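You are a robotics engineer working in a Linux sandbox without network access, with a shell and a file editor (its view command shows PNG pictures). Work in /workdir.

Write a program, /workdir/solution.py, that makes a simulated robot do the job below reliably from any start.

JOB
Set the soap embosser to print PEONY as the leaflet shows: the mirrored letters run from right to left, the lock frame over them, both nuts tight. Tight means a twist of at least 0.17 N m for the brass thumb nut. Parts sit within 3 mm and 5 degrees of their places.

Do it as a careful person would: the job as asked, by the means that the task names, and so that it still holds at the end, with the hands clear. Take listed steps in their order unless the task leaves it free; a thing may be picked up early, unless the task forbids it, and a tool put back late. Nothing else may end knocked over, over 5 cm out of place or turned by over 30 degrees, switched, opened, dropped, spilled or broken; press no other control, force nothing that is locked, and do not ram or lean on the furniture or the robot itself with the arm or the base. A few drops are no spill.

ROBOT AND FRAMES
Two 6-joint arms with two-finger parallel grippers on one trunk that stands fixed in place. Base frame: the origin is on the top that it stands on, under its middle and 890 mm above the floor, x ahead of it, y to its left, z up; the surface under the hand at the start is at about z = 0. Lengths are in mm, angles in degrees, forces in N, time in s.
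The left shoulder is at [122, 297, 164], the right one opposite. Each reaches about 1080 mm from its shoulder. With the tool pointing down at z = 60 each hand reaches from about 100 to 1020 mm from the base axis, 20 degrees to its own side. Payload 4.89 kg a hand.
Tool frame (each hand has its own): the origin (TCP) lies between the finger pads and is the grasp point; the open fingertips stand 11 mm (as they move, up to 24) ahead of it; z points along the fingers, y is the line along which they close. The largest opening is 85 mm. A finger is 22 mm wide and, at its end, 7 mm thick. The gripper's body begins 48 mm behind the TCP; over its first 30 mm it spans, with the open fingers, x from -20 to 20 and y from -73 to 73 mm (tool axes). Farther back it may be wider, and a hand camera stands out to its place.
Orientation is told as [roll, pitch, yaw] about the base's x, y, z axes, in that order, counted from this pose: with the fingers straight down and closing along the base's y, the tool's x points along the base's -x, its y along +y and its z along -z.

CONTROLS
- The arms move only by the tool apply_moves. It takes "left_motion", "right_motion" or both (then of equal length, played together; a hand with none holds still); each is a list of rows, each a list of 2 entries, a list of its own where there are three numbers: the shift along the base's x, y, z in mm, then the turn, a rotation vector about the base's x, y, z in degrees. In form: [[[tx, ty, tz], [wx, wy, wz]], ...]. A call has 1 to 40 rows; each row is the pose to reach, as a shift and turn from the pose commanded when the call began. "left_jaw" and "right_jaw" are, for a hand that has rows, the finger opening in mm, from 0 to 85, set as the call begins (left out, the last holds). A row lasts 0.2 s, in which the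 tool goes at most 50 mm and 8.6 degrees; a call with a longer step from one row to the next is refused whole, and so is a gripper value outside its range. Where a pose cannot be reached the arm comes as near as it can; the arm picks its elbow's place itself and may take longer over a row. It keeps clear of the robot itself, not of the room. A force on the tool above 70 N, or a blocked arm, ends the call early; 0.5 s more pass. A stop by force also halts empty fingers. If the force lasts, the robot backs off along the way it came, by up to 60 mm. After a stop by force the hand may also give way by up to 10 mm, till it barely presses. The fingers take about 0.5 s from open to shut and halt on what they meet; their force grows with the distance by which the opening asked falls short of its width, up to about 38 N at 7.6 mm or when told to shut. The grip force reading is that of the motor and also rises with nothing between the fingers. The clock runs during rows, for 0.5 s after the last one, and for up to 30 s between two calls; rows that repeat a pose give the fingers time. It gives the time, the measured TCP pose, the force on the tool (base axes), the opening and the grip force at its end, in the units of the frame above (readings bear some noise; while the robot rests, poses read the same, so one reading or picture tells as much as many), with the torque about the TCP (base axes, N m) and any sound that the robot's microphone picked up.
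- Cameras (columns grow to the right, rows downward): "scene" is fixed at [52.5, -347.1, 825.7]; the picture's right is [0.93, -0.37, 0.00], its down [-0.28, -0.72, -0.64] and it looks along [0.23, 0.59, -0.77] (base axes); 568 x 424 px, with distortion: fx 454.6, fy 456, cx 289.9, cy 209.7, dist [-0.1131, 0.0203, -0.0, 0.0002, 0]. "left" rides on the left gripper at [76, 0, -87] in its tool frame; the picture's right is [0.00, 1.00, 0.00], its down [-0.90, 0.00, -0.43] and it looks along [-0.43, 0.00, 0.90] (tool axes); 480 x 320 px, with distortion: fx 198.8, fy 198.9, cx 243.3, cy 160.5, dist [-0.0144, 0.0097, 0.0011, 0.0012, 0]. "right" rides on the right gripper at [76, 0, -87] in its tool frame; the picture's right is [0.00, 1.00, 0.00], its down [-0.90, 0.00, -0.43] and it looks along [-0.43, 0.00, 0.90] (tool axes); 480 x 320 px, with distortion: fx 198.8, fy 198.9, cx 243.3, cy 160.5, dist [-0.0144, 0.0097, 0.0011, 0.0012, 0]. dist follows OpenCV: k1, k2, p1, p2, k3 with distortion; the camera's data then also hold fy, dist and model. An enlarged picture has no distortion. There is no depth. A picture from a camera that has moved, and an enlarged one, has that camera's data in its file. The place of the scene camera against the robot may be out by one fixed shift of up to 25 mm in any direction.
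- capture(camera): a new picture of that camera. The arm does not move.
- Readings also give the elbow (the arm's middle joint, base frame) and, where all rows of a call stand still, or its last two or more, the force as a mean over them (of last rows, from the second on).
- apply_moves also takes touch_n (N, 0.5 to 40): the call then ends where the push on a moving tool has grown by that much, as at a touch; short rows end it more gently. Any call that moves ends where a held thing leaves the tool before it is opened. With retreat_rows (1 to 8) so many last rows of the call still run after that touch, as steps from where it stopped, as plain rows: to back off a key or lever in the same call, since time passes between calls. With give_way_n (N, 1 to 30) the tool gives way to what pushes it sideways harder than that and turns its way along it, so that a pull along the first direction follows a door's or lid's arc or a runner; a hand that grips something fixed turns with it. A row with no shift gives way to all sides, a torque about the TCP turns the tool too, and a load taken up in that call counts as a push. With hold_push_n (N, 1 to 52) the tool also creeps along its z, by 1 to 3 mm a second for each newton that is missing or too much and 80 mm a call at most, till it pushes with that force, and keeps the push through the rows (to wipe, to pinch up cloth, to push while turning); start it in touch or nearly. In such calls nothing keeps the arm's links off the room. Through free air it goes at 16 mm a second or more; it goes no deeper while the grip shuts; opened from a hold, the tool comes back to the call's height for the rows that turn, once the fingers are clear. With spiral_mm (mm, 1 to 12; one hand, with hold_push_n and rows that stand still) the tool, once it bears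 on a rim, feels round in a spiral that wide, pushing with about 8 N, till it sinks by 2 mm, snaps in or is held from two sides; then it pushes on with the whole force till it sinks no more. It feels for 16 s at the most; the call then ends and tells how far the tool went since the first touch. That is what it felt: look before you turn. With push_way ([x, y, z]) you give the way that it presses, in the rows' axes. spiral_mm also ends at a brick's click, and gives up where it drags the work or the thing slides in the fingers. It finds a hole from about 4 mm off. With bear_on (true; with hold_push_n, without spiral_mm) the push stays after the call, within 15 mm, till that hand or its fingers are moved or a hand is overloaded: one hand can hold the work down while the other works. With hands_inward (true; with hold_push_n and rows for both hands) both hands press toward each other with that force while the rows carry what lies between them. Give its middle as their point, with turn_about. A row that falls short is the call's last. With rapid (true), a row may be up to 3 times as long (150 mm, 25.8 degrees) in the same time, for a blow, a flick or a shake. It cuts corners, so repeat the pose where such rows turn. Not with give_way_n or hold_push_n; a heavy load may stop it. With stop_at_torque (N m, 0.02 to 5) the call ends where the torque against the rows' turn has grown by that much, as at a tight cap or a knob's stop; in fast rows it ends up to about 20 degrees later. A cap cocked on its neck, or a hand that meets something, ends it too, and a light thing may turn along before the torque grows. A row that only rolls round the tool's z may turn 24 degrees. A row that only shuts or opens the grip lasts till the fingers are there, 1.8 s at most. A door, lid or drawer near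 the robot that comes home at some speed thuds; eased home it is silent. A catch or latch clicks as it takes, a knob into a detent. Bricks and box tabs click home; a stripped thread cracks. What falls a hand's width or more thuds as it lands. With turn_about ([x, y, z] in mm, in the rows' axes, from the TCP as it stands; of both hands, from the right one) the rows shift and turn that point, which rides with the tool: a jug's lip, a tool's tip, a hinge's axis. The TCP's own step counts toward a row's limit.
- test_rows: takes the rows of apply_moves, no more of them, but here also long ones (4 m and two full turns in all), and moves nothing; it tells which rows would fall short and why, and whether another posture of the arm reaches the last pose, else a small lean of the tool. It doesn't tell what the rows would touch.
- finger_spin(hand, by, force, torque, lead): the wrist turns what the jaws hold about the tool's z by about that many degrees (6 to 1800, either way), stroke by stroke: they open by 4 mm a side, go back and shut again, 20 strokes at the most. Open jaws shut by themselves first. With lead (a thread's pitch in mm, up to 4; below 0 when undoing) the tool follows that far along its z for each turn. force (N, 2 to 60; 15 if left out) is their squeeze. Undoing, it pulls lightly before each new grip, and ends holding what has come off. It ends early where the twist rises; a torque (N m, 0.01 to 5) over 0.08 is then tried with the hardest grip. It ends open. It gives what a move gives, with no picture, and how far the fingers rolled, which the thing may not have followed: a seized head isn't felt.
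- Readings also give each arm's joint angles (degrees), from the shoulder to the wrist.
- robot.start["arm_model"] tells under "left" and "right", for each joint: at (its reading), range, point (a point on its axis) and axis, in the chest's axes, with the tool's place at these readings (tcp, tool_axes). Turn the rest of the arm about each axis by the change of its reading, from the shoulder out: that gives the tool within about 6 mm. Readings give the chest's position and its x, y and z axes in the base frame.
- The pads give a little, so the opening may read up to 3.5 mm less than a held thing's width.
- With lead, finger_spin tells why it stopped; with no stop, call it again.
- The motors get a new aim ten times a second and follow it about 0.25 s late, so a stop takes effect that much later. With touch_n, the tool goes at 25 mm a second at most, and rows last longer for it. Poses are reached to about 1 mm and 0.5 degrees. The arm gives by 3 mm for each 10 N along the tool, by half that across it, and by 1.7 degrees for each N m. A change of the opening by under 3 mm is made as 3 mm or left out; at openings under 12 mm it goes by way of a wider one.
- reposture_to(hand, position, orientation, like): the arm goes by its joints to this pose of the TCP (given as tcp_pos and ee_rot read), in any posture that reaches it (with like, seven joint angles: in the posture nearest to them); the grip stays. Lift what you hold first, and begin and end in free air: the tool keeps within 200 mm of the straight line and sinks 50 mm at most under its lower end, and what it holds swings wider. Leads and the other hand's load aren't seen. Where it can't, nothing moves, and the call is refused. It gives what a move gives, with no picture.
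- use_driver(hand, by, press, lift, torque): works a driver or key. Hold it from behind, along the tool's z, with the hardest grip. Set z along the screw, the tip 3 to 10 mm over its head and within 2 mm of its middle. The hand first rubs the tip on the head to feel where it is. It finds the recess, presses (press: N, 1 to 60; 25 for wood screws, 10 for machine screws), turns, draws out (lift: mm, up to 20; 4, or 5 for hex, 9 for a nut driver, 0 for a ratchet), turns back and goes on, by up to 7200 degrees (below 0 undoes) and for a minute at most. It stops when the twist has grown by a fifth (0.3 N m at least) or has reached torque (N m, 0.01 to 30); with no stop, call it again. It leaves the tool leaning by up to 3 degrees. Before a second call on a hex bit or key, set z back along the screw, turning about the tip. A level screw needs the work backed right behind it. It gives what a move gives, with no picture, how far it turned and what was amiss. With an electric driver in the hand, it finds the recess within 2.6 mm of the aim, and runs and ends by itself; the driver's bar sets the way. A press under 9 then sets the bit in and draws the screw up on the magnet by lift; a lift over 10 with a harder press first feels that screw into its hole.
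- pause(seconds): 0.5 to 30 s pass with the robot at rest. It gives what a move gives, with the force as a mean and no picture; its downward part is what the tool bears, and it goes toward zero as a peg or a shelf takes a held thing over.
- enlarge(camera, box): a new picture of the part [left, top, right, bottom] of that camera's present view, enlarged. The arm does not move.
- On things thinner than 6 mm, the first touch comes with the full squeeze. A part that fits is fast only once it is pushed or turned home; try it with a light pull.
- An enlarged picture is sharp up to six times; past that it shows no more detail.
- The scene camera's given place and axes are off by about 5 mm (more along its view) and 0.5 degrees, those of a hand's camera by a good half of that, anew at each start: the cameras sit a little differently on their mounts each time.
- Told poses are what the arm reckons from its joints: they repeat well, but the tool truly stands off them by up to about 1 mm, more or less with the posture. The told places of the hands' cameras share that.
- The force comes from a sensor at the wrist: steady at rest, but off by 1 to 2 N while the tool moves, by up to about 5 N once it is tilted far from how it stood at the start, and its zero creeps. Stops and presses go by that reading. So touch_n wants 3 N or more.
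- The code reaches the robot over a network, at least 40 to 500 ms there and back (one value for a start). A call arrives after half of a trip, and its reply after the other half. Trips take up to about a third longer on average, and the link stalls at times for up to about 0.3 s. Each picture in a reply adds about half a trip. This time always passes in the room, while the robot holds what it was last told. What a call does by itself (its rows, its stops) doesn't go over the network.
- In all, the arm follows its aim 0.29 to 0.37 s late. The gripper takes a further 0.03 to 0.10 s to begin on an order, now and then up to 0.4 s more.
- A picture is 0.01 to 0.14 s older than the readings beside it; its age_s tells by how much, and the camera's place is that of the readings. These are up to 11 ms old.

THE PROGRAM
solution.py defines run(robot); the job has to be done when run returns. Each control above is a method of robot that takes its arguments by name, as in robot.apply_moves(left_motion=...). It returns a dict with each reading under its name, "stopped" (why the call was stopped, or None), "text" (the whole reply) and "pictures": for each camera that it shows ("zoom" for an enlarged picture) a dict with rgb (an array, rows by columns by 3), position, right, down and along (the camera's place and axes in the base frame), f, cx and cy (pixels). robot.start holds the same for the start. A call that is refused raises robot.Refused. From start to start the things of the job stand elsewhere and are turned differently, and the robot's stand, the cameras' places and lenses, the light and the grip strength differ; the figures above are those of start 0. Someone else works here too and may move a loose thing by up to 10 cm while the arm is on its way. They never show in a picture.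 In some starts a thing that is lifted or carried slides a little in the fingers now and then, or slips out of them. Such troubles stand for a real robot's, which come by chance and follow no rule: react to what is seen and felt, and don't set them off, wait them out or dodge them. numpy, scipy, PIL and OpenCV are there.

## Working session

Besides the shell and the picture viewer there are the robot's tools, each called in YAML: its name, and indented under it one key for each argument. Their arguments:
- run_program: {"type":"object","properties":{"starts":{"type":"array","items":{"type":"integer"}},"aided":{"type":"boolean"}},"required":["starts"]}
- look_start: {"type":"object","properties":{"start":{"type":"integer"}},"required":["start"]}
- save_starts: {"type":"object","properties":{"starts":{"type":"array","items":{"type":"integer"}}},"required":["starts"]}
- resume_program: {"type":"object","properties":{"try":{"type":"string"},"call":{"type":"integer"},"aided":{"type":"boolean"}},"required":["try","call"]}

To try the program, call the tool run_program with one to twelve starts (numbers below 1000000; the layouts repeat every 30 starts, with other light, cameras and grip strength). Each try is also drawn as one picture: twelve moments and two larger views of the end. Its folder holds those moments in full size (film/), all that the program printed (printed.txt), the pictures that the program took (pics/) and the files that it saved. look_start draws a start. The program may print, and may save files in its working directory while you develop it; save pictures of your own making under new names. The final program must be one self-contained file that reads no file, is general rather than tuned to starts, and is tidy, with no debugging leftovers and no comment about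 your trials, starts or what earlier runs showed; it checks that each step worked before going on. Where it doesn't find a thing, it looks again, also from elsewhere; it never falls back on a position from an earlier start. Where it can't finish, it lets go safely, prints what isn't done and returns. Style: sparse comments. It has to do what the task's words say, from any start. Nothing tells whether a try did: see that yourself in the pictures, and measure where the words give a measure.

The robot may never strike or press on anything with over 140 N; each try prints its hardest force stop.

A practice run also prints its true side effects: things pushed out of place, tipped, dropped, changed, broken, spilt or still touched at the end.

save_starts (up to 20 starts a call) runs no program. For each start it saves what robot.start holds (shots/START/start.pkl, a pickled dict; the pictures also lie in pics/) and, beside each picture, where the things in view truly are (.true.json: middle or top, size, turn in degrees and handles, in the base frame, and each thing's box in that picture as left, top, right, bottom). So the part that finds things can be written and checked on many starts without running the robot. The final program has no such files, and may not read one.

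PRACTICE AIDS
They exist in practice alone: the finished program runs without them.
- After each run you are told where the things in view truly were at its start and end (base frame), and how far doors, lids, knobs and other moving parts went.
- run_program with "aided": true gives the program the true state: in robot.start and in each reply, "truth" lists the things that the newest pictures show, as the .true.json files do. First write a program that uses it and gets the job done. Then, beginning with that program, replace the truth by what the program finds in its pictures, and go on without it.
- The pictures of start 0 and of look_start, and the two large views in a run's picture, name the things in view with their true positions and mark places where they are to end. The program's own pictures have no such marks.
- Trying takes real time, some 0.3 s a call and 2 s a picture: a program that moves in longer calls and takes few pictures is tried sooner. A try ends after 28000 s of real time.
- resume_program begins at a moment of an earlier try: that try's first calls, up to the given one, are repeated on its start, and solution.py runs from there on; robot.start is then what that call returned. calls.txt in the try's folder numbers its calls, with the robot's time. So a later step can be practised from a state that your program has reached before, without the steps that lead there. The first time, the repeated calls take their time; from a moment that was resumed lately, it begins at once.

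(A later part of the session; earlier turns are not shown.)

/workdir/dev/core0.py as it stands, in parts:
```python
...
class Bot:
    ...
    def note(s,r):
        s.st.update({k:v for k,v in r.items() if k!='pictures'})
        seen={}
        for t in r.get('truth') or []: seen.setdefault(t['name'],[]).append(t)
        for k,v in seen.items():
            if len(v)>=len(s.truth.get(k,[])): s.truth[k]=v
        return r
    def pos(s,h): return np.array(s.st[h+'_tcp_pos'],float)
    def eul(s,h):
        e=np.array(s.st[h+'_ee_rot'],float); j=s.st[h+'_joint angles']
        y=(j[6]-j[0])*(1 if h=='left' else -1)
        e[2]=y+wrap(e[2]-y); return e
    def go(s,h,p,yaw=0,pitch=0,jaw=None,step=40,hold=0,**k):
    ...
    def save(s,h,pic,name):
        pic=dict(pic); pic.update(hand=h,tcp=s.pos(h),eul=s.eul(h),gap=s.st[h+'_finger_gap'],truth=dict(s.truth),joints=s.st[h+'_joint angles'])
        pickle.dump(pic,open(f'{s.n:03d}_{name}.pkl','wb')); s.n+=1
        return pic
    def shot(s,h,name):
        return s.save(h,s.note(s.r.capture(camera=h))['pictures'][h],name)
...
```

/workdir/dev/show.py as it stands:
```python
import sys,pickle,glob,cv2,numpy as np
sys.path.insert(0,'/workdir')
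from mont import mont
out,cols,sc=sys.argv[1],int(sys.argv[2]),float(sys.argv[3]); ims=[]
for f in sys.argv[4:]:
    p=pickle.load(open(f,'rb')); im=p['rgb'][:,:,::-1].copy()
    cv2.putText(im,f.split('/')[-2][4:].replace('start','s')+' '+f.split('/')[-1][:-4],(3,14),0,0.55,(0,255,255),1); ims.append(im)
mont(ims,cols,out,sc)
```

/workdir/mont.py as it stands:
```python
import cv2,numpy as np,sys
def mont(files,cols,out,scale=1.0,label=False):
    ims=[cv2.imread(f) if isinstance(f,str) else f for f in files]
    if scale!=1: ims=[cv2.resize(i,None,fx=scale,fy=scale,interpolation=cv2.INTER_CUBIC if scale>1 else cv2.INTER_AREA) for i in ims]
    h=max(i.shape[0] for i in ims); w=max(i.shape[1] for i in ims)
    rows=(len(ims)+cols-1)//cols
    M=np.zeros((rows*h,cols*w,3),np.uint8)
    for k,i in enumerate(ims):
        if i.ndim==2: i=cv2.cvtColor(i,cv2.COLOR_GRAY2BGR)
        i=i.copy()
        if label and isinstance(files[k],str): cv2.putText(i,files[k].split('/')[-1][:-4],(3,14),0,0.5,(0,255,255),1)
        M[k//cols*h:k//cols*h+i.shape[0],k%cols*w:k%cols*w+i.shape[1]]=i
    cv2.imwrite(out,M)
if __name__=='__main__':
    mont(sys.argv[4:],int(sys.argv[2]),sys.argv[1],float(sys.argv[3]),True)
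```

run_program:
  starts: [3]
  aided: true

```text
start 3: the program ran to its end; ended at 63 s after 42 calls; force stops 0; side effects: none; picture: runs/007_start3/film.png
truly, at the start (base frame, mm): embosser base middle [268.0, -15.0, 18.0], turned -33.0 degrees; letter p block middle [364.0, 125.0, 21.0], turned -64.0 degrees; letter e block middle [302.0, 272.0, 21.0], turned 156.0 degrees; letter o block middle [265.0, 123.0, 21.0], turned -92.0 degrees; letter n block middle [345.0, 267.0, 21.0], turned -87.0 degrees; letter y block middle [305.0, 125.0, 21.0], turned 176.0 degrees; lock frame middle [351.0, -356.0, 19.0], turned -91.0 degrees; brass thumb nut middle [295.0, -294.0, 16.0], turned -149.0 degrees; brass thumb nut middle [294.0, -365.0, 16.0], turned -140.0 degrees; soap embosser leaflet middle [585.0, 68.0, 133.0], turned -87.0 degrees; soap loaf middle [579.0, -261.0, 49.0], turned 14.0 degrees; soap loaf middle [608.0, -354.0, 49.0], turned 14.0 degrees; letter t block middle [345.0, 219.0, 21.0], turned -94.0 degrees; letter board middle [305.0, 195.0, 4.0], turned -90.0 degrees; lock frame board middle [311.0, -355.0, 8.0], turned -91.0 degrees; letter m block middle [265.0, 267.0, 21.0], turned -87.0 degrees
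truly, at the end (base frame, mm): embosser base middle [268.0, -15.0, 18.0], turned -33.0 degrees; letter p block middle [364.0, 125.0, 21.0], turned -64.0 degrees; letter e block middle [302.0, 272.0, 21.0], turned 156.0 degrees; letter o block middle [264.0, 123.0, 21.0], turned -92.0 degrees; letter n block middle [345.0, 267.0, 21.0], turned -87.0 degrees; letter y block middle [305.0, 125.0, 21.0], turned 176.0 degrees; lock frame middle [351.0, -356.0, 19.0], turned -91.0 degrees; brass thumb nut middle [295.0, -294.0, 16.0], turned -149.0 degrees; brass thumb nut middle [294.0, -365.0, 16.0], turned -140.0 degrees; letter l block middle [265.0, 171.0, 21.0], turned -88.0 degrees; letter board middle [305.0, 195.0, 4.0], turned -90.0 degrees; letter t block middle [345.0, 219.0, 21.0], turned -94.0 degrees; letter m block middle [265.0, 267.0, 21.0], turned -87.0 degrees; soap loaf middle [579.0, -261.0, 49.0], turned 14.0 degrees; soap loaf middle [608.0, -354.0, 49.0], turned 14.0 degrees; soap embosser leaflet middle [585.0, 68.0, 133.0], turned -87.0 degrees
 (left hand): the force on the tool changed by as much as was asked; the commanded pose now lies on the row's line, as far along as the tool got [380.8, 20.1, 22.7] [0.1, 0.1, 0.0] [0.4, -0.4, 0.4] 40.0 0.5 30.2
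rest None [380.8, 20.1, 22.7] [0.1, 0.1, 0.0] [0.3, -0.2, 0.5] 40.0 0.1 31.4
jaw None [380.2, 19.4, 35.8] [0.1, 0.1, 0.0] [-0.4, 0.1, -0.6] 25.2 0.1 33.9
touch stopped in row 13 (left hand): the force on the tool changed by as much as was asked; the commanded pose now lies on the row's line, as far along as the tool got [380.1, 19.1, 24.0] [0.1, 0.1, 0.0] [-0.4, 0.2, 0.4] 25.2 0.0 37.3
rest None [380.1, 19.1, 24.0] [0.1, 0.1, 0.0] [0.0, 0.0, 0.3] 25.2 0.1 38.5
jaw None [379.9, 19.6, 34.9] [0.1, 0.1, 0.0] [0.2, 0.2, -0.4] 19.2 0.1 41.0
touch stopped in row 13 (left hand): the force on the tool changed by as much as was asked; the commanded pose now lies on the row's line, as far along as the tool got [380.0, 19.5, 24.2] [0.1, 0.1, 0.0] [-0.4, 0.1, 0.3] 19.2 0.3 44.3
rest None [380.0, 19.6, 24.2] [0.1, 0.1, 0.0] [0.0, 0.4, 0.2] 19.2 0.1 45.4
down None [266.4, 122.8, 41.4] [0.1, 0.2, -2.2] [0.0, -0.3, 0.5] 28.0 0.1 52.7
shut None [266.2, 122.9, 41.6] [0.0, -0.4, -1.7] [0.2, 0.0, 0.2] 13.6 32.8 54.3
t: 54.3
left_tcp_pos: [266.2, 122.9, 41.6]
left_ee_rot: [0.0, -0.4, -1.7]
left_force: [0.2, 0.0, 0.2]
left_mean force: [0.21, 0.19, 0.45]
left_wrist_torque: [0.0, 0.03, 0.01]
left_finger_gap: 13.6
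left_gripper_force: 32.8
left_joint angles: [33.6, -1.4, 0.0, 142.7, 141.5, 90.2, 31.9]
left_elbow: [47.0, 419.9, 589.0]
right_tcp_pos: [566.6, -311.8, 301.2]
right_ee_rot: [-0.1, -0.1, 0.0]
right_force: [0.4, -0.2, 0.1]
right_mean force: [0.52, -0.03, -0.13]
right_wrist_torque: [0.03, 0.06, 0.0]
right_finger_gap: 85.2
right_gripper_force: 0.0
right_joint angles: [-2.9, 1.5, 0.0, 95.2, 96.8, 90.1, -2.9]
right_elbow: [71.0, -414.0, 589.0]
left joints allow a turn about the tool's z of: [200.0, -140.0]
chest position: [0.0, -0.1, 164.2]
chest axes: [[1.0, 0.0, 0.0], [0.0, 1.0, 0.0], [0.0, 0.0, 1.0]]
up None [265.2, 123.2, 80.2] [0.1, 0.2, -2.2] [0.0, 0.0, -0.5] 13.6 32.9 55.9
down None [265.6, 123.3, 46.0] [-0.4, 0.2, -2.2] [0.1, 0.0, 0.0] 13.6 33.1 57.8
down stopped in row 10 (left hand): the force on the tool changed by as much as was asked; the commanded pose now lies on the row's line, as far along as the tool got [265.4, 123.1, 41.7] [0.0, -0.3, -1.7] [0.3, -0.4, 0.7] 13.6 32.5 60.6
open None [265.5, 123.1, 41.7] [0.1, 0.2, -2.2] [0.1, -0.5, 0.2] 28.4 0.1 61.9
```

```bash
cd /workdir; R=runs/007_start3; head -c 5000 $R/printed.txt | cut -c1-900 | sed 's/(left hand).*tool got//' | head -32; python3 dev/show.py /tmp/a.png 3 1 $R/0*.pkl
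```

```text
{'stopped': None, 'text': "left hand would fall short: row 1, 2, 3 (row 1: the arm would meet the robot's body; short by 111.0 mm and 0.0 degrees; no clear posture reaches the last pose from here; it does with the tool turned by [15.0, -3.0, 0.0] degrees about the base axes)", 'left hand would fall short': "row 1, 2, 3 (row 1: the arm would meet the robot's body; short by 111.0 mm and 0.0 degrees; no clear posture reaches the last pose from here; it does with the tool turned by [15.0, -3.0, 0.0] degrees about the base axes)", 'pictures': {}}
a None [379.9, 20.1, 60.0] [0.0, 0.1, 0.0] [0.6, 0.1, 0.2] 85.2 0.1 5.5
fix None [380.3, 20.3, 60.0] [-0.1, 0.0, 0.0] [0.2, 0.1, 0.1] 85.2 0.1 6.6
fix None [380.3, 20.3, 60.0] [0.0, 0.0, 0.0] [0.2, -0.1, -0.1] 85.2 0.0 7.8
fix None [380.0, 19.3, 60.0] [0.0, 0.0, 0.0] [0.1, 0.1, 0.1] 85.2 0.0 8.9
[380.3  20.   60. ]
small None [380.4, 20.2, 60.0] [-0.1, 0.0, 0.0] [0.3, -0.2, -0.3] 85.2 0.0 10.1
[380.3  20.3  60. ]
small None [380.4, 20.2, 59.9] [0.0, 0.0, 0.0] [0.1, 0.0, -0.1] 85.2 0.0 11.3
[379.7  20.3  60. ]
small None [379.2, 20.3, 59.8] [0.0, 0.0, 0.0] [0.3, -0.1, -0.5] 85.2 0.0 12.5
[379.7  20.3  60.3]
small None [379.3, 20.2, 60.9] [0.0, 0.0, 0.0] [0.0, 0.0, -0.2] 85.2 0.1 13.9
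yaw None [380.3, 20.2, 59.9] [-0.1, 0.0, 0.5] [0.1, 0.3, -0.3] 85.2 0.0 15.0
jaw None [379.6, 20.3, 35.3] [0.2, 0.1, -0.1] [0.1, -0.4, -0.3] 85.2 0.1 16.6
touch stopped in row 28  [380.6, 19.7, 11.0] [0.1, 0.1, -0.1] [-0.6, 0.8, 0.7] 85.2 0.3 22.9
rest None [379.6, 19.7, 10.9] [0.1, 0.1, -0.1] [0.1, 0.6, 0.1] 85.2 0.0 24.1
jaw None [380.4, 20.4, 34.9] [0.2, 0.1, 0.0] [0.1, 0.2, -0.2] 40.0 0.0 26.7
touch stopped in row 14  [380.8, 20.1, 22.7] [0.1, 0.1, 0.0] [0.4, -0.4, 0.4] 40.0 0.5 30.2
rest None [380.8, 20.1, 22.7] [0.1, 0.1, 0.0] [0.3, -0.2, 0.5] 40.0 0.1 31.4
jaw None [380.2, 19.4, 35.8] [0.1, 0.1, 0.0] [-0.4, 0.1, -0.6] 25.2 0.1 33.9
touch stopped in row 13  [380.1, 19.1, 24.0] [0.1, 0.1, 0.0] [-0.4, 0.2, 0.4] 25.2 0.0 37.3
rest None [380.1, 19.1, 24.0] [0.1, 0.1, 0.0] [0.0, 0.0, 0.3] 25.2 0.1 38.5
jaw None [379.9, 19.6, 34.9] [0.1, 0.1, 0.0] [0.2, 0.2, -0.4] 19.2 0.1 41.0
touch stopped in row 13  [380.0, 19.5, 24.2] [0.1, 0.1, 0.0] [-0.4, 0.1, 0.3] 19.2 0.3 44.3
rest None [380.0, 19.6, 24.2] [0.1, 0.1, 0.0] [0.0, 0.4, 0.2] 19.2 0.1 45.4
down None [266.4, 122.8, 41.4] [0.1, 0.2, -2.2] [0.0, -0.3, 0.5] 28.0 0.1 52.7
shut None [266.2, 122.9, 41.6] [0.0, -0.4, -1.7] [0.2, 0.0, 0.2] 13.6 32.8 54.3
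t: 54.3
left_tcp_pos: [266.2, 122.9, 41.6]
left_ee_rot: [0.0, -0.4, -1.7]
left_force: [0.2, 0.0, 0.2]
```

View /tmp/a.png

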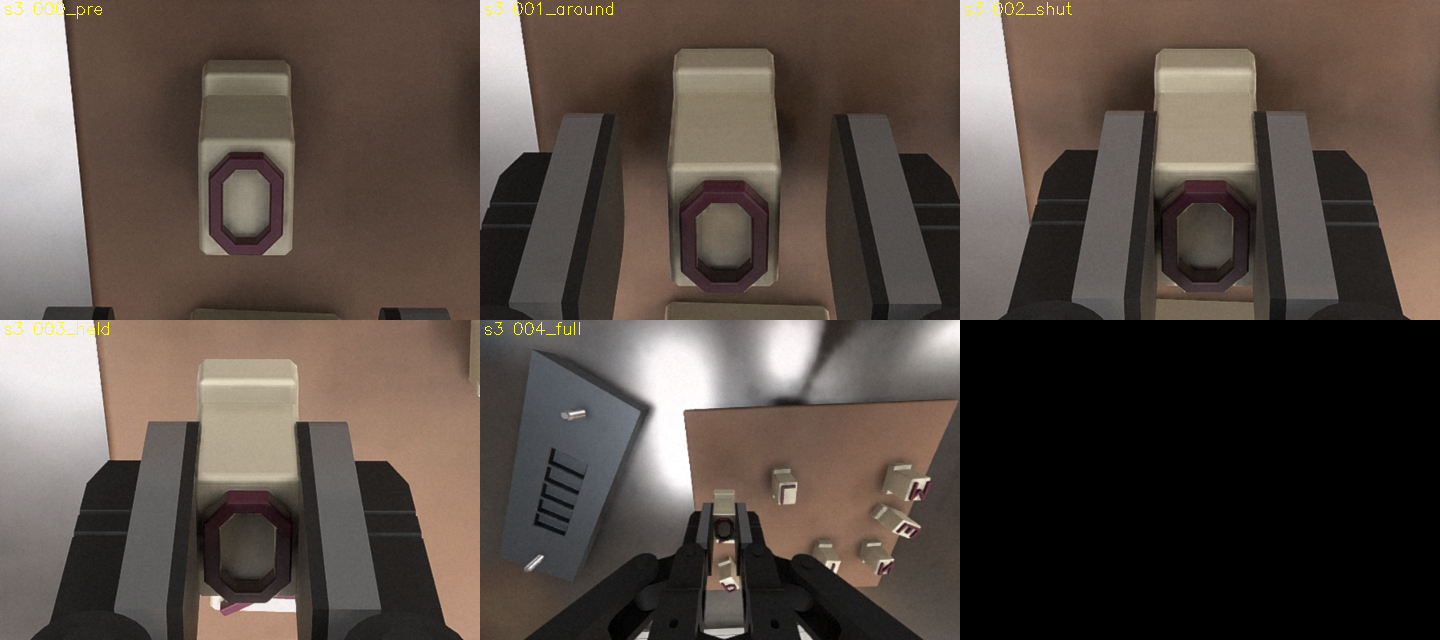

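```bash
cd /workdir/dev; cat > e3.py <<'E'
def run(robot):
    b=Bot(robot); L='left'; out=open('log.txt','w')
    def P(*a): print(*a,file=out,flush=True)
    b.go(L,b.pos(L)*[1,1,0]+[0,0,330]); b.go(L,[380,250,200],0,0); b.go('right',[400,-560,330])
    def test(h,p,yaw):
        d=np.array(p)-b.pos(h); rows=[[[0,0,0],[0,0,yaw/2]],[[0,0,0],[0,0,yaw]],[[d[0],d[1],d[2]+60],[0,0,yaw]],[d.tolist(),[0,0,yaw]]]
        return robot.test_rows(**{h+'_motion':rows})
    P(test(L,[350,300,41],0)); P(test(L,[250,420,41],0)['text']); P(test(L,[250,420,41],90)['text']);P(test(L,[250,420,41],-135)['text'])
    yaws=(-135,-90,-45,0,45,90,135,175)
    for y in (250,320,370,420,470):
        P(y,' '.join(str(x)+':'+''.join('.' if 'short' in test(L,[x,y,41],w)['text'] and 'would fall short' in test(L,[x,y,41],w)['text'] else 'X' for w in yaws) for x in (210,245,265,290)))
    b.go(L,[400,560,330]); b.go('right',[380,-200,200])
    for y in (-320,-380,-430):
        P('R',y,' '.join(str(x)+':'+''.join('.' if 'would fall short' in test('right',[x,y,34],w)['text'] else 'X' for w in yaws) for x in (210,245,265,290)))
    for y in (320,420,470):
        P('R',y,' '.join(str(x)+':'+''.join('.' if 'would fall short' in test('right',[x,y,41],w)['text'] else 'X' for w in yaws) for x in (245,290,345)))
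    P(test('right',[250,470,41],0)['text'])
    b.go('right',[400,-560,330]); b.go(L,[380,250,200]);  b.go(L,[330,20,80])
    for ax in range(3):
        s=''
        for d in [.15]*8+[-.15]*8:
            v=[0,0,0]; v[ax]=d; r=b.note(robot.apply_moves(left_motion=[[v,[0,0,0]]]*2)); s+=' %s%s'%(np.round(b.pos(L)-[330,20,80],1).tolist(),'' if abs(b.eul(L)).max()<.15 else b.eul(L).round(1).tolist())
        P(ax,s)
    for k in range(4):
        r=b.note(robot.apply_moves(left_motion=[[[.3*(k>0),0,10],[0,0,0]],[[.3*(k>0),0,10],[0,0,0]],[[.3*(k>0),0,5],[0,0,0]],[[.3*(k>0),0,0],[0,0,0]],[[.3*(k>0),0,0],[0,0,0]]])); P('hop',b.pos(L),b.eul(L))
    for k in range(3):
        b.note(robot.pause(seconds=1)); P('pause',b.pos(L),b.eul(L))
E
cat core0.py e3.py > ../solution.py
```

```text
(no output)
```

run_program:
  starts: [3]

```text
start 3: the program ran to its end; ended at 169 s after 516 calls; force stops 0; side effects: none; picture: runs/008_start3/film.png
truly, at the start (base frame, mm): embosser base middle [268.0, -15.0, 18.0], turned -33.0 degrees; letter p block middle [364.0, 125.0, 21.0], turned -64.0 degrees; letter e block middle [302.0, 272.0, 21.0], turned 156.0 degrees; letter o block middle [265.0, 123.0, 21.0], turned -92.0 degrees; letter n block middle [345.0, 267.0, 21.0], turned -87.0 degrees; letter y block middle [305.0, 125.0, 21.0], turned 176.0 degrees; lock frame middle [351.0, -356.0, 19.0], turned -91.0 degrees; brass thumb nut middle [295.0, -294.0, 16.0], turned -149.0 degrees; brass thumb nut middle [294.0, -365.0, 16.0], turned -140.0 degrees; soap embosser leaflet middle [585.0, 68.0, 133.0], turned -87.0 degrees; soap loaf middle [579.0, -261.0, 49.0], turned 14.0 degrees; soap loaf middle [608.0, -354.0, 49.0], turned 14.0 degrees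; letter t block middle [345.0, 219.0, 21.0], turned -94.0 degrees; letter board middle [305.0, 195.0, 4.0], turned -90.0 degrees; lock frame board middle [311.0, -355.0, 8.0], turned -91.0 degrees; letter m block middle [265.0, 267.0, 21.0], turned -87.0 degrees
truly, at the end (base frame, mm): embosser base middle [268.0, -15.0, 18.0], turned -33.0 degrees; letter e block middle [302.0, 272.0, 21.0], turned 156.0 degrees; letter o block middle [265.0, 123.0, 21.0], turned -92.0 degrees; letter n block middle [345.0, 267.0, 21.0], turned -87.0 degrees; lock frame middle [351.0, -356.0, 19.0], turned -91.0 degrees; brass thumb nut middle [295.0, -294.0, 16.0], turned -149.0 degrees; brass thumb nut middle [294.0, -365.0, 16.0], turned -140.0 degrees; letter l block middle [265.0, 171.0, 21.0], turned -88.0 degrees; letter board middle [305.0, 195.0, 4.0], turned -90.0 degrees; letter t block middle [345.0, 219.0, 21.0], turned -94.0 degrees; soap embosser leaflet middle [585.0, 68.0, 133.0], turned -87.0 degrees; letter m block middle [265.0, 267.0, 21.0], turned -87.0 degrees; soap box flap middle [554.0, -748.0, 117.0], turned to 135.0 degrees (shut 0.0, open 135.0); drying tray middle [330.0, -650.0, 11.0], turned -90.0 degrees; soap box middle [520.0, -750.0, 50.0], turned -86.0 degrees; soap loaf middle [579.0, -261.0, 49.0], turned 14.0 degrees
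truly, parts that move: soap box flap turns from 0 (shut) to 135 (open) degrees: 135 at the start, 135 to 135 on the way, 135 at the end
```

```bash
cd /workdir; cat $(ls -d runs/*_start3 | tail -1)/log.txt
```

```text
{'stopped': None, 'text': 'every row is in reach', 'every row is in reach': '', 'pictures': {}}
left hand would fall short: row 3, 4 (row 3: the arm would meet the robot's body; short by 12.0 mm and 0.0 degrees; no clear posture reaches the last pose from here; it does with the tool turned by [-11.0, 11.0, 0.0] degrees about the base axes)
left hand would fall short: row 3, 4 (row 3: the arm would meet the robot's body; short by 13.0 mm and 0.0 degrees; no clear posture reaches the last pose from here; it does with the tool turned by [-11.0, 11.0, 0.0] degrees about the base axes)
left hand would fall short: row 3, 4 (row 3: the arm would meet the robot's body; short by 13.0 mm and 0.0 degrees; no clear posture reaches the last pose from here; it does with the tool turned by [11.0, 11.0, 0.0] degrees about the base axes)
250 210:........ 245:XXXXXXX. 265:XXXXXXX. 290:XXXXXXX.
320 210:........ 245:........ 265:........ 290:XXXXXXX.
370 210:........ 245:........ 265:........ 290:.XXXXXX.
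420 210:........ 245:........ 265:........ 290:........
470 210:........ 245:........ 265:........ 290:.XXXXXX.
R -320 210:........ 245:........ 265:........ 290:XXXXXXX.
R -380 210:........ 245:........ 265:........ 290:........
R -430 210:........ 245:........ 265:........ 290:........
R 320 245:........ 290:......X. 345:.XXXXXXX
R 420 245:........ 290:........ 345:.XXXXXXX
R 470 245:........ 290:........ 345:........
right hand would fall short: row 3, 4 (row 3: the arm would meet the other arm; short by 240.0 mm and 0.0 degrees; no clear posture reaches the last pose from here; it does with the tool turned by [21.0, 21.0, 0.0] degrees about the base axes)
0  [0.7, 0.0, 0.6][-0.3, 0.2, 0.0] [0.7, 0.0, 0.7][-0.3, 0.2, 0.0] [0.7, 0.0, 0.7][-0.3, 0.2, 0.0] [0.7, 0.0, 0.7][-0.3, 0.2, 0.0] [0.7, 0.0, 0.7][-0.3, 0.2, 0.0] [0.7, 0.0, 0.7][-0.3, 0.2, 0.0] [0.7, 0.0, 0.7][-0.3, 0.2, 0.0] [1.7, 0.2, 0.3][-0.3, 0.2, 0.0] [1.7, 0.2, 0.3][-0.3, 0.2, 0.0] [1.7, 0.2, 0.3][-0.3, 0.2, 0.0] [0.7, 0.2, 0.4][-0.3, 0.2, 0.0] [0.8, 0.2, 0.4][-0.3, 0.2, 0.0] [0.8, 0.2, 0.4][-0.3, 0.2, 0.0] [0.8, 0.2, 0.4][-0.3, 0.2, 0.0] [0.8, 0.2, 0.4][-0.3, 0.2, 0.0] [0.8, 0.2, 0.4][-0.3, 0.2, 0.0]
1  [0.8, 0.2, 0.4][-0.3, 0.2, 0.0] [0.8, 0.2, 0.4][-0.3, 0.2, 0.0] [0.8, 0.2, 0.4][-0.3, 0.2, 0.0] [0.8, 0.2, 0.4][-0.3, 0.2, 0.0] [0.8, 0.2, 0.4][-0.3, 0.2, 0.0] [0.6, 1.2, 0.5][-0.3, 0.2, 0.0] [0.6, 1.2, 0.4][-0.3, 0.2, 0.0] [0.6, 1.2, 0.4][-0.3, 0.2, 0.0] [0.6, 1.2, 0.4][-0.3, 0.2, 0.0] [0.6, 1.2, 0.4][-0.3, 0.2, 0.0] [0.6, 1.2, 0.4][-0.3, 0.2, 0.0] [0.6, 1.2, 0.4][-0.3, 0.2, 0.0] [0.6, 1.2, 0.4][-0.3, 0.2, 0.0] [0.6, 0.1, 0.4][-0.3, 0.2, 0.0] [0.7, 0.1, 0.4][-0.3, 0.2, 0.0] [0.6, 0.1, 0.4][-0.3, 0.2, 0.0]
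2  [0.7, 0.1, 0.4][-0.3, 0.2, 0.0] [0.7, 0.1, 0.4][-0.3, 0.2, 0.0] [0.6, 0.1, 0.4][-0.3, 0.2, 0.0] [0.7, 0.1, 0.4][-0.3, 0.2, 0.0] [0.7, 0.1, 0.4][-0.3, 0.2, 0.0] [0.8, 0.2, 1.4][-0.3, 0.2, 0.0] [0.8, 0.2, 1.4][-0.3, 0.2, 0.0] [0.8, 0.3, 1.4][-0.3, 0.2, 0.0] [0.8, 0.3, 1.4][-0.3, 0.2, 0.0] [0.8, 0.2, 1.4][-0.3, 0.2, 0.0] [0.8, 0.2, 1.4][-0.3, 0.2, 0.0] [0.8, 0.2, 1.4][-0.3, 0.2, 0.0] [0.7, 0.0, 0.2][-0.3, 0.2, 0.0] [0.7, 0.0, 0.2][-0.3, 0.2, 0.0] [0.7, 0.0, 0.2][-0.3, 0.2, 0.0] [0.7, 0.0, 0.2][-0.3, 0.2, 0.0]
hop [330.6  20.1  80.3] [-0.3  0.2  0. ]
hop [330.5  20.2  80.7] [-3.00000000e-01  2.00000000e-01  7.10542736e-15]
hop [331.3  20.3  79.9] [-0.3  0.2  0. ]
hop [331.4  20.3  80.4] [-0.3  0.2  0. ]
pause [331.3  20.   80.6] [-0.3  0.2  0. ]
pause [331.3  20.   80.6] [-0.3  0.2  0. ]
pause [331.3  20.   80.6] [-0.3  0.2  0. ]
```

```bash
cd /workdir/dev; cat > e4.py <<'E'
def run(robot):
    b=Bot(robot); L='left'; out=open('log.txt','w')
    def P(*a): print(*a,file=out,flush=True)
    cmd=b.pos(L).copy(); Rc=Ro.from_euler('xyz',b.eul(L),degrees=True); ec=b.eul(L).copy()
    def mv(p,yaw=0,step=40,hold=0,**k):
        nonlocal cmd,ec
        d=np.array(p)-cmd; e1=np.array([0,0,yaw]); n=int(max(np.linalg.norm(d)/step,np.linalg.norm(e1-ec)/8)-1e-6)+1
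        R0=Ro.from_euler('xyz',ec,degrees=True)
        rows=[[(d*i/n).tolist(),(Ro.from_euler('xyz',ec+(e1-ec)*i/n,degrees=True)*R0.inv()).as_rotvec(degrees=True).tolist()] for i in list(range(1,n+1))+[n]*hold]
        b.note(robot.apply_moves(left_motion=rows,**k)); cmd=np.array(p,float); ec=e1.astype(float)
        return '%s%s'%((b.pos(L)-cmd).round(1).tolist(),(b.eul(L)-ec).round(1).tolist())
    mv(cmd*[1,1,0]+[0,0,330]); mv([380,250,200])
    rng=np.random.default_rng(0)
    for k in range(8):
        p=np.array([320,30,100])+rng.uniform(-30,30,3); y=rng.uniform(-90,90); q=p+np.r_[rng.uniform(-2,2,2),0]; y2=y+rng.uniform(-1,1)
        P('far',mv(p,y,hold=k%2*2),'\n  fast',mv(q-[0,0,25],y2,step=8),'slow',mv(q-[0,0,33],y2,step=1),'slow',mv(q-[0,0,37],y2,step=1,touch_n=6),'hold',mv(q-[0,0,37],y2,hold=3))
    def test(h,p,yaw):
        d=np.array(p)-b.pos(h); rows=[[[0,0,0],[0,0,yaw/2]],[[0,0,0],[0,0,yaw]],[[d[0],d[1],d[2]+60],[0,0,yaw]],[d.tolist(),[0,0,yaw]]]
        return robot.test_rows(**{h+'_motion':rows})['text']
    b.go(L,[400,400,330])
    yaws=(-90,0,90,179)
    for k,park in enumerate(([420,600,520],[330,720,520],[480,560,650])):
        b.go(L,park); b.go('right',[340,50,200]); P(park,b.pos(L),b.st['left_joint angles'],b.st['left_elbow'])
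        for y in (260,320,420,470):
            P('R',y,' '.join(str(x)+':'+''.join('.' if 'would fall short' in test('right',[x,y,41],w) else 'X' for w in yaws) for x in (210,245,280)))
        P(test('right',[250,420,41],0)); b.shot('scene','s') if 0 else None
    b.go('right',[420,-600,520]); b.go(L,[400,400,330]); b.go(L,[340,-50,200]); P(b.pos('right'),b.st['right_joint angles'])
    for y in (-260,-320,-420,-470):
        P('L',y,' '.join(str(x)+':'+''.join('.' if 'would fall short' in test(L,[x,y,34],w) else 'X' for w in (-179,-90,0,90)) for x in (210,245,280)))
    for y in (-150,0,150):
        P('L',y,' '.join(str(x)+':'+''.join('.' if 'would fall short' in test(L,[x,y,50],w) else 'X' for w in (-179,-90,0,90)) for x in (130,170,200)))
    b.save(L,robot.capture(camera='scene')['pictures']['scene'],'scene')
E
cat core0.py e4.py > ../solution.py
```

```text
(no output)
```

run_program:
  starts: [1]

```text
start 1: the program ran to its end; ended at 132 s after 284 calls; force stops 0; side effects: none; picture: runs/009_start1/film.png
truly, at the start (base frame, mm): embosser base middle [267.0, -62.0, 18.0], turned 23.0 degrees; letter p block middle [357.0, 175.0, 21.0], turned -86.0 degrees; letter e block middle [298.0, 268.0, 21.0], turned 49.0 degrees; letter o block middle [278.0, 166.0, 21.0], turned -86.0 degrees; letter n block middle [342.0, 318.0, 21.0], turned -81.0 degrees; letter y block middle [352.0, 222.0, 21.0], turned -82.0 degrees; lock frame middle [343.0, -314.0, 19.0], turned -95.0 degrees; brass thumb nut middle [257.0, -266.0, 16.0], turned -95.0 degrees; brass thumb nut middle [294.0, -310.0, 16.0], turned -107.0 degrees; soap embosser leaflet middle [582.0, 94.0, 133.0], turned -97.0 degrees; soap loaf middle [608.0, -304.0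, 49.0], turned 14.0 degrees; soap loaf middle [579.0, -211.0, 49.0], turned 14.0 degrees; scrap tub middle [650.0, -540.0, 40.0], turned -87.0 degrees; lock frame board middle [303.0, -311.0, 8.0], turned -95.0 degrees; letter t block middle [347.0, 270.0, 21.0], turned -88.0 degrees; soap box flap middle [554.0, -698.0, 117.0], turned to 135.0 degrees (shut 0.0, open 135.0)
truly, at the end (base frame, mm): embosser base middle [267.0, -62.0, 18.0], turned 23.0 degrees; letter p block middle [357.0, 175.0, 21.0], turned -86.0 degrees; letter e block middle [298.0, 268.0, 21.0], turned 49.0 degrees; letter o block middle [278.0, 166.0, 21.0], turned -86.0 degrees; letter n block middle [342.0, 318.0, 21.0], turned -81.0 degrees; letter y block middle [352.0, 222.0, 21.0], turned -82.0 degrees; lock frame middle [343.0, -314.0, 19.0], turned -95.0 degrees; brass thumb nut middle [257.0, -266.0, 16.0], turned -95.0 degrees; brass thumb nut middle [294.0, -310.0, 16.0], turned -107.0 degrees; soap embosser leaflet middle [582.0, 94.0, 133.0], turned -97.0 degrees; soap loaf middle [579.0, -211.0, 49.0], turned 14.0 degrees; letter l block middle [273.0, 214.0, 21.0], turned -82.0 degrees; lock frame board middle [303.0, -311.0, 8.0], turned -95.0 degrees; letter board middle [310.0, 242.0, 4.0], turned -84.0 degrees; letter t block middle [347.0, 270.0, 21.0], turned -88.0 degrees; soap loaf middle [608.0, -304.0, 49.0], turned 14.0 degrees
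truly, parts that move: soap box flap turns from 0 (shut) to 135 (open) degrees: 135 at the start, 135 to 135 on the way, 135 at the end
```

```bash
cd /workdir; cat $(ls -d runs/*_start1 | tail -1)/log.txt
```

```text
far [-0.1, 0.0, -0.2][0.1, 0.2, -0.1] 
  fast [0.2, -0.0, 0.3][0.1, 0.0, -0.1] slow [0.4, -0.2, -0.2][0.1, 0.0, -0.1] slow [0.3, -0.2, 0.2][0.1, 0.0, -0.1] hold [0.3, -0.2, 0.1][0.1, 0.0, -0.1]
far [0.0, 0.1, -0.2][-0.3, 0.0, -0.1] 
  fast [-0.2, 0.4, -0.0][-0.2, 0.0, -0.1] slow [-0.1, 0.3, -0.3][-0.2, 0.0, -0.1] slow [-0.2, 0.2, -0.5][-0.2, 0.0, -0.1] hold [-0.2, 0.2, -0.4][-0.2, 0.0, -0.1]
far [0.2, 0.3, 0.5][-0.2, -0.2, 0.0] 
  fast [-0.2, -0.4, 0.1][-0.1, -0.1, 0.2] slow [-0.3, -0.1, -0.1][-0.1, -0.1, 0.2] slow [-0.1, -0.4, -0.2][-0.1, -0.1, 0.2] hold [-0.1, -0.4, -0.1][-0.1, -0.1, 0.2]
far [-0.4, 0.1, -0.5][-0.2, -0.1, 0.0] 
  fast [0.2, 0.2, -0.3][-0.2, -0.1, 0.1] slow [0.3, 0.1, 0.3][-0.2, -0.1, 0.1] slow [0.5, 0.1, -0.2][-0.2, -0.1, -0.0] hold [0.5, 0.1, -0.3][-0.2, -0.1, 0.1]
far [-0.0, 0.3, -0.1][-0.1, 0.0, 0.2] 
  fast [0.1, -0.1, 0.1][-0.1, 0.0, 0.2] slow [0.3, -0.0, 0.4][-0.1, -0.1, 0.2] slow [0.3, -0.1, 0.3][-0.1, -0.1, 0.2] hold [0.3, -0.1, 0.3][-0.1, -0.1, 0.2]
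far [-0.3, -0.2, -0.3][-0.1, -0.2, -0.0] 
  fast [-0.4, 0.3, -0.5][-0.1, -0.2, 0.3] slow [-0.4, 0.3, -0.2][-0.2, -0.2, 0.3] slow [-0.5, -0.0, 0.1][-0.1, -0.2, 0.3] hold [-0.4, -0.0, 0.2][-0.2, -0.2, 0.3]
far [-0.1, 0.3, 0.2][-0.1, -0.2, -0.0] 
  fast [-0.3, 0.0, -0.3][-0.1, -0.2, 0.4] slow [-0.1, 0.0, 0.1][-0.1, -0.2, 0.4] slow [0.0, -0.2, 0.3][-0.2, -0.2, 0.4] hold [0.0, -0.1, 0.3][-0.2, -0.2, 0.4]
far [-0.2, 0.5, -0.7][-0.2, 0.0, -0.1] 
  fast [0.1, -0.5, 0.0][-0.2, 0.0, 0.2] slow [0.0, -0.4, -0.4][-0.2, 0.0, 0.2] slow [-0.1, -0.3, -0.4][-0.2, 0.0, 0.2] hold [-0.1, -0.3, -0.4][-0.2, 0.0, 0.2]
[420, 600, 520] [420.5 599.7 520.2] [-45.8, -9.5, 0.0, 72.4, 63.3, 90.2, -45.9] [16.1, 365.0, 582.9]
R 260 210:.... 245:.... 280:....
R 320 210:.... 245:.... 280:....
R 420 210:.... 245:.... 280:....
R 470 210:.... 245:.... 280:....
right hand would fall short: row 3, 4 (row 3: the arm would meet the other arm; short by 193.0 mm and 0.0 degrees; no clear posture reaches the last pose from here)
[330, 720, 520] [329.8 719.4 520.1] [-67.3, -9.3, 0.0, 72.2, 62.9, 90.2, -67.4] [40.0, 353.9, 583.1]
R 260 210:.... 245:.... 280:.XXX
R 320 210:.... 245:.... 280:....
R 420 210:.... 245:.... 280:....
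R 470 210:.... 245:.... 280:....
right hand would fall short: row 3, 4 (row 3: the arm would meet the other arm; short by 169.0 mm and 0.0 degrees; no clear posture reaches the last pose from here)
[480, 560, 650] [480.5 559.9 650.3] [-36.1, 11.3, 0.0, 26.2, 37.7, 89.9, -36.2] [131.1, 463.0, 580.9]
R 260 210:.... 245:.... 280:...X
R 320 210:.... 245:.... 280:....
R 420 210:.... 245:.... 280:....
R 470 210:.... 245:.... 280:....
right hand would fall short: row 3, 4 (row 3: the arm would meet the other arm; short by 192.0 mm and 0.0 degrees; no clear posture reaches the last pose from here)
[ 420.  -600.2  520.2] [-46.0, -9.4, 0.0, 72.2, 62.9, 90.0, -46.0]
L -260 210:.... 245:.... 280:....
L -320 210:.... 245:.... 280:....
L -420 210:.... 245:.... 280:....
L -470 210:.... 245:.... 280:....
L -150 130:XXX. 170:XXX. 200:XXX.
L 0 130:XXXX 170:XXXX 200:XXXX
L 150 130:XXXX 170:XXXX 200:XXXX
```

```bash
cd /workdir/dev; cat > e5.py <<'E'
def run(robot):
    b=Bot(robot); L='left'; out=open('log.txt','w')
    def P(*a): print(*a,file=out,flush=True)
    def test(h,p,yaw):
        d=np.array(p)-b.pos(h); rows=[[[0,0,0],[0,0,yaw/2]],[[0,0,0],[0,0,yaw]],[[d[0],d[1],d[2]+50],[0,0,yaw]],[d.tolist(),[0,0,yaw]]]
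        return robot.test_rows(**{h+'_motion':rows})['text']
    b.go(L,b.pos(L)*[1,1,0]+[0,0,330]); b.go(L,[400,286,400])
    yaws=(-90,0,90,179)
    for k,park in enumerate(([350,286,640],[310,210,640])):
        b.go(L,park); b.go('right',[340,-150,300]); b.go('right',[340,50,150]); P(park,b.pos(L),b.st['left_joint angles'],b.st['left_elbow'],b.pos('right'))
        for y in (260,320,370,420,465):
            P('R',y,' '.join(str(x)+':'+''.join('.' if 'would fall short' in test('right',[x,y,41],w) else 'X' for w in yaws) for x in (215,245,265,290)))
        P(test('right',[250,420,41],0))
    b.go('right',[275,400,110]); P(b.pos('right'),b.st['right_joint angles'])
    b.save(L,robot.capture(camera='scene')['pictures']['scene'],'scene')
    b.go('right',[340,50,150]); b.go('right',[400,-286,400])
    b.go('right',[350,-286,640]); b.go(L,[340,150,300]); b.go(L,[340,-50,150]); P(b.pos('right'),b.st['right_joint angles'])
    for y in (-260,-320,-380,-430):
        P('L',y,' '.join(str(x)+':'+''.join('.' if 'would fall short' in test(L,[x,y,34],w) else 'X' for w in (-179,-90,0,90)) for x in (215,245,265,290)))
    b.save(L,robot.capture(camera='scene')['pictures']['scene'],'scene')
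E
cat core0.py e5.py > ../solution.py
```

```text
(no output)
```

run_program:
  starts: [5]

```text
start 5: the program ran to its end; ended at 82 s after 242 calls; force stops 0; side effects: none; picture: runs/010_start5/film.png
truly, at the start (base frame, mm): embosser base middle [311.0, 97.0, 18.0], turned -95.0 degrees; letter p block middle [351.0, 268.0, 21.0], turned -90.0 degrees; letter e block middle [268.0, 362.0, 21.0], turned -92.0 degrees; letter o block middle [271.0, 266.0, 21.0], turned -90.0 degrees; letter n block middle [328.0, 411.0, 21.0], turned -142.0 degrees; letter y block middle [360.0, 312.0, 21.0], turned -10.0 degrees; lock frame middle [355.0, -199.0, 19.0], turned -95.0 degrees; brass thumb nut middle [262.0, -231.0, 16.0], turned -95.0 degrees; soap loaf middle [579.0, -111.0, 49.0], turned 14.0 degrees; soap loaf middle [608.0, -204.0, 49.0], turned 14.0 degrees; soap embosser leaflet middle [576.0, 226.0, 133.0], turned -95.0 degrees; lock frame board middle [315.0, -196.0, 8.0], turned -95.0 degrees; letter t block middle [348.0, 364.0, 21.0], turned -92.0 degrees; sponge middle [550.0, 780.0, 16.0]; letter board middle [309.0, 339.0, 4.0], turned -88.0 degrees
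truly, at the end (base frame, mm): embosser base middle [311.0, 97.0, 18.0], turned -95.0 degrees; letter p block middle [351.0, 268.0, 21.0], turned -90.0 degrees; letter e block middle [268.0, 362.0, 21.0], turned -92.0 degrees; letter o block middle [271.0, 266.0, 21.0], turned -90.0 degrees; letter n block middle [328.0, 411.0, 21.0], turned -142.0 degrees; letter y block middle [360.0, 312.0, 21.0], turned -10.0 degrees; lock frame middle [355.0, -199.0, 19.0], turned -95.0 degrees; brass thumb nut middle [272.0, -129.0, 16.0], turned -78.0 degrees; brass thumb nut middle [262.0, -231.0, 16.0], turned -95.0 degrees; lock frame board middle [315.0, -196.0, 8.0], turned -95.0 degrees; soap loaf middle [579.0, -111.0, 49.0], turned 14.0 degrees; soap loaf middle [608.0, -204.0, 49.0], turned 14.0 degrees; soap embosser leaflet middle [576.0, 226.0, 133.0], turned -95.0 degrees; letter l block middle [270.0, 314.0, 21.0], turned -86.0 degrees; letter board middle [309.0, 339.0, 4.0], turned -88.0 degrees; letter t block middle [348.0, 364.0, 21.0], turned -92.0 degrees
```

```bash
cd /workdir; R=$(ls -d runs/*_start5 | tail -1); cat $R/log.txt; python3 dev/show.py /tmp/a.png 2 1 $R/0*.pkl
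```

```text
[350, 286, 640] [349.9 285.8 639.1] [0.1, -8.8, 0.0, 49.5, 40.6, 90.0, 0.1] [-5.1, 413.0, 583.9] [339.7  49.8 149.8]
R 260 215:X.XX 245:XXXX 265:XXXX 290:XXXX
R 320 215:X.XX 245:XXXX 265:XXXX 290:XXXX
R 370 215:X.XX 245:XXXX 265:XXXX 290:XXXX
R 420 215:...X 245:XXXX 265:XXXX 290:XXXX
R 465 215:.... 245:.... 265:.... 290:....
every row is in reach
[310, 210, 640] [310.5 210.  640.2] [15.8, -7.7, 0.0, 48.4, 40.6, 90.0, 15.8] [3.0, 429.1, 584.9] [339.9  50.1 149.9]
R 260 215:XXXX 245:XXXX 265:XXXX 290:XXXX
R 320 215:XXXX 245:XXXX 265:XXXX 290:XXXX
R 370 215:X.XX 245:XXXX 265:XXXX 290:XXXX
R 420 215:...X 245:XXXX 265:XXXX 290:XXXX
R 465 215:.... 245:.... 265:.... 290:..XX
every row is in reach
[274.8 399.4 109.9] [66.2, 55.2, 0.0, 42.9, 97.9, 90.0, 66.3]
[ 350.  -286.5  640.5] [0.1, -8.5, 0.0, 48.9, 40.1, 90.2, 0.0]
L -260 215:XX.X 245:XXXX 265:XXXX 290:XXXX
L -320 215:XX.X 245:XXXX 265:XXXX 290:XXXX
L -380 215:X... 245:XXXX 265:XXXX 290:XXXX
L -430 215:.... 245:XXXX 265:XXXX 290:XXXX
```

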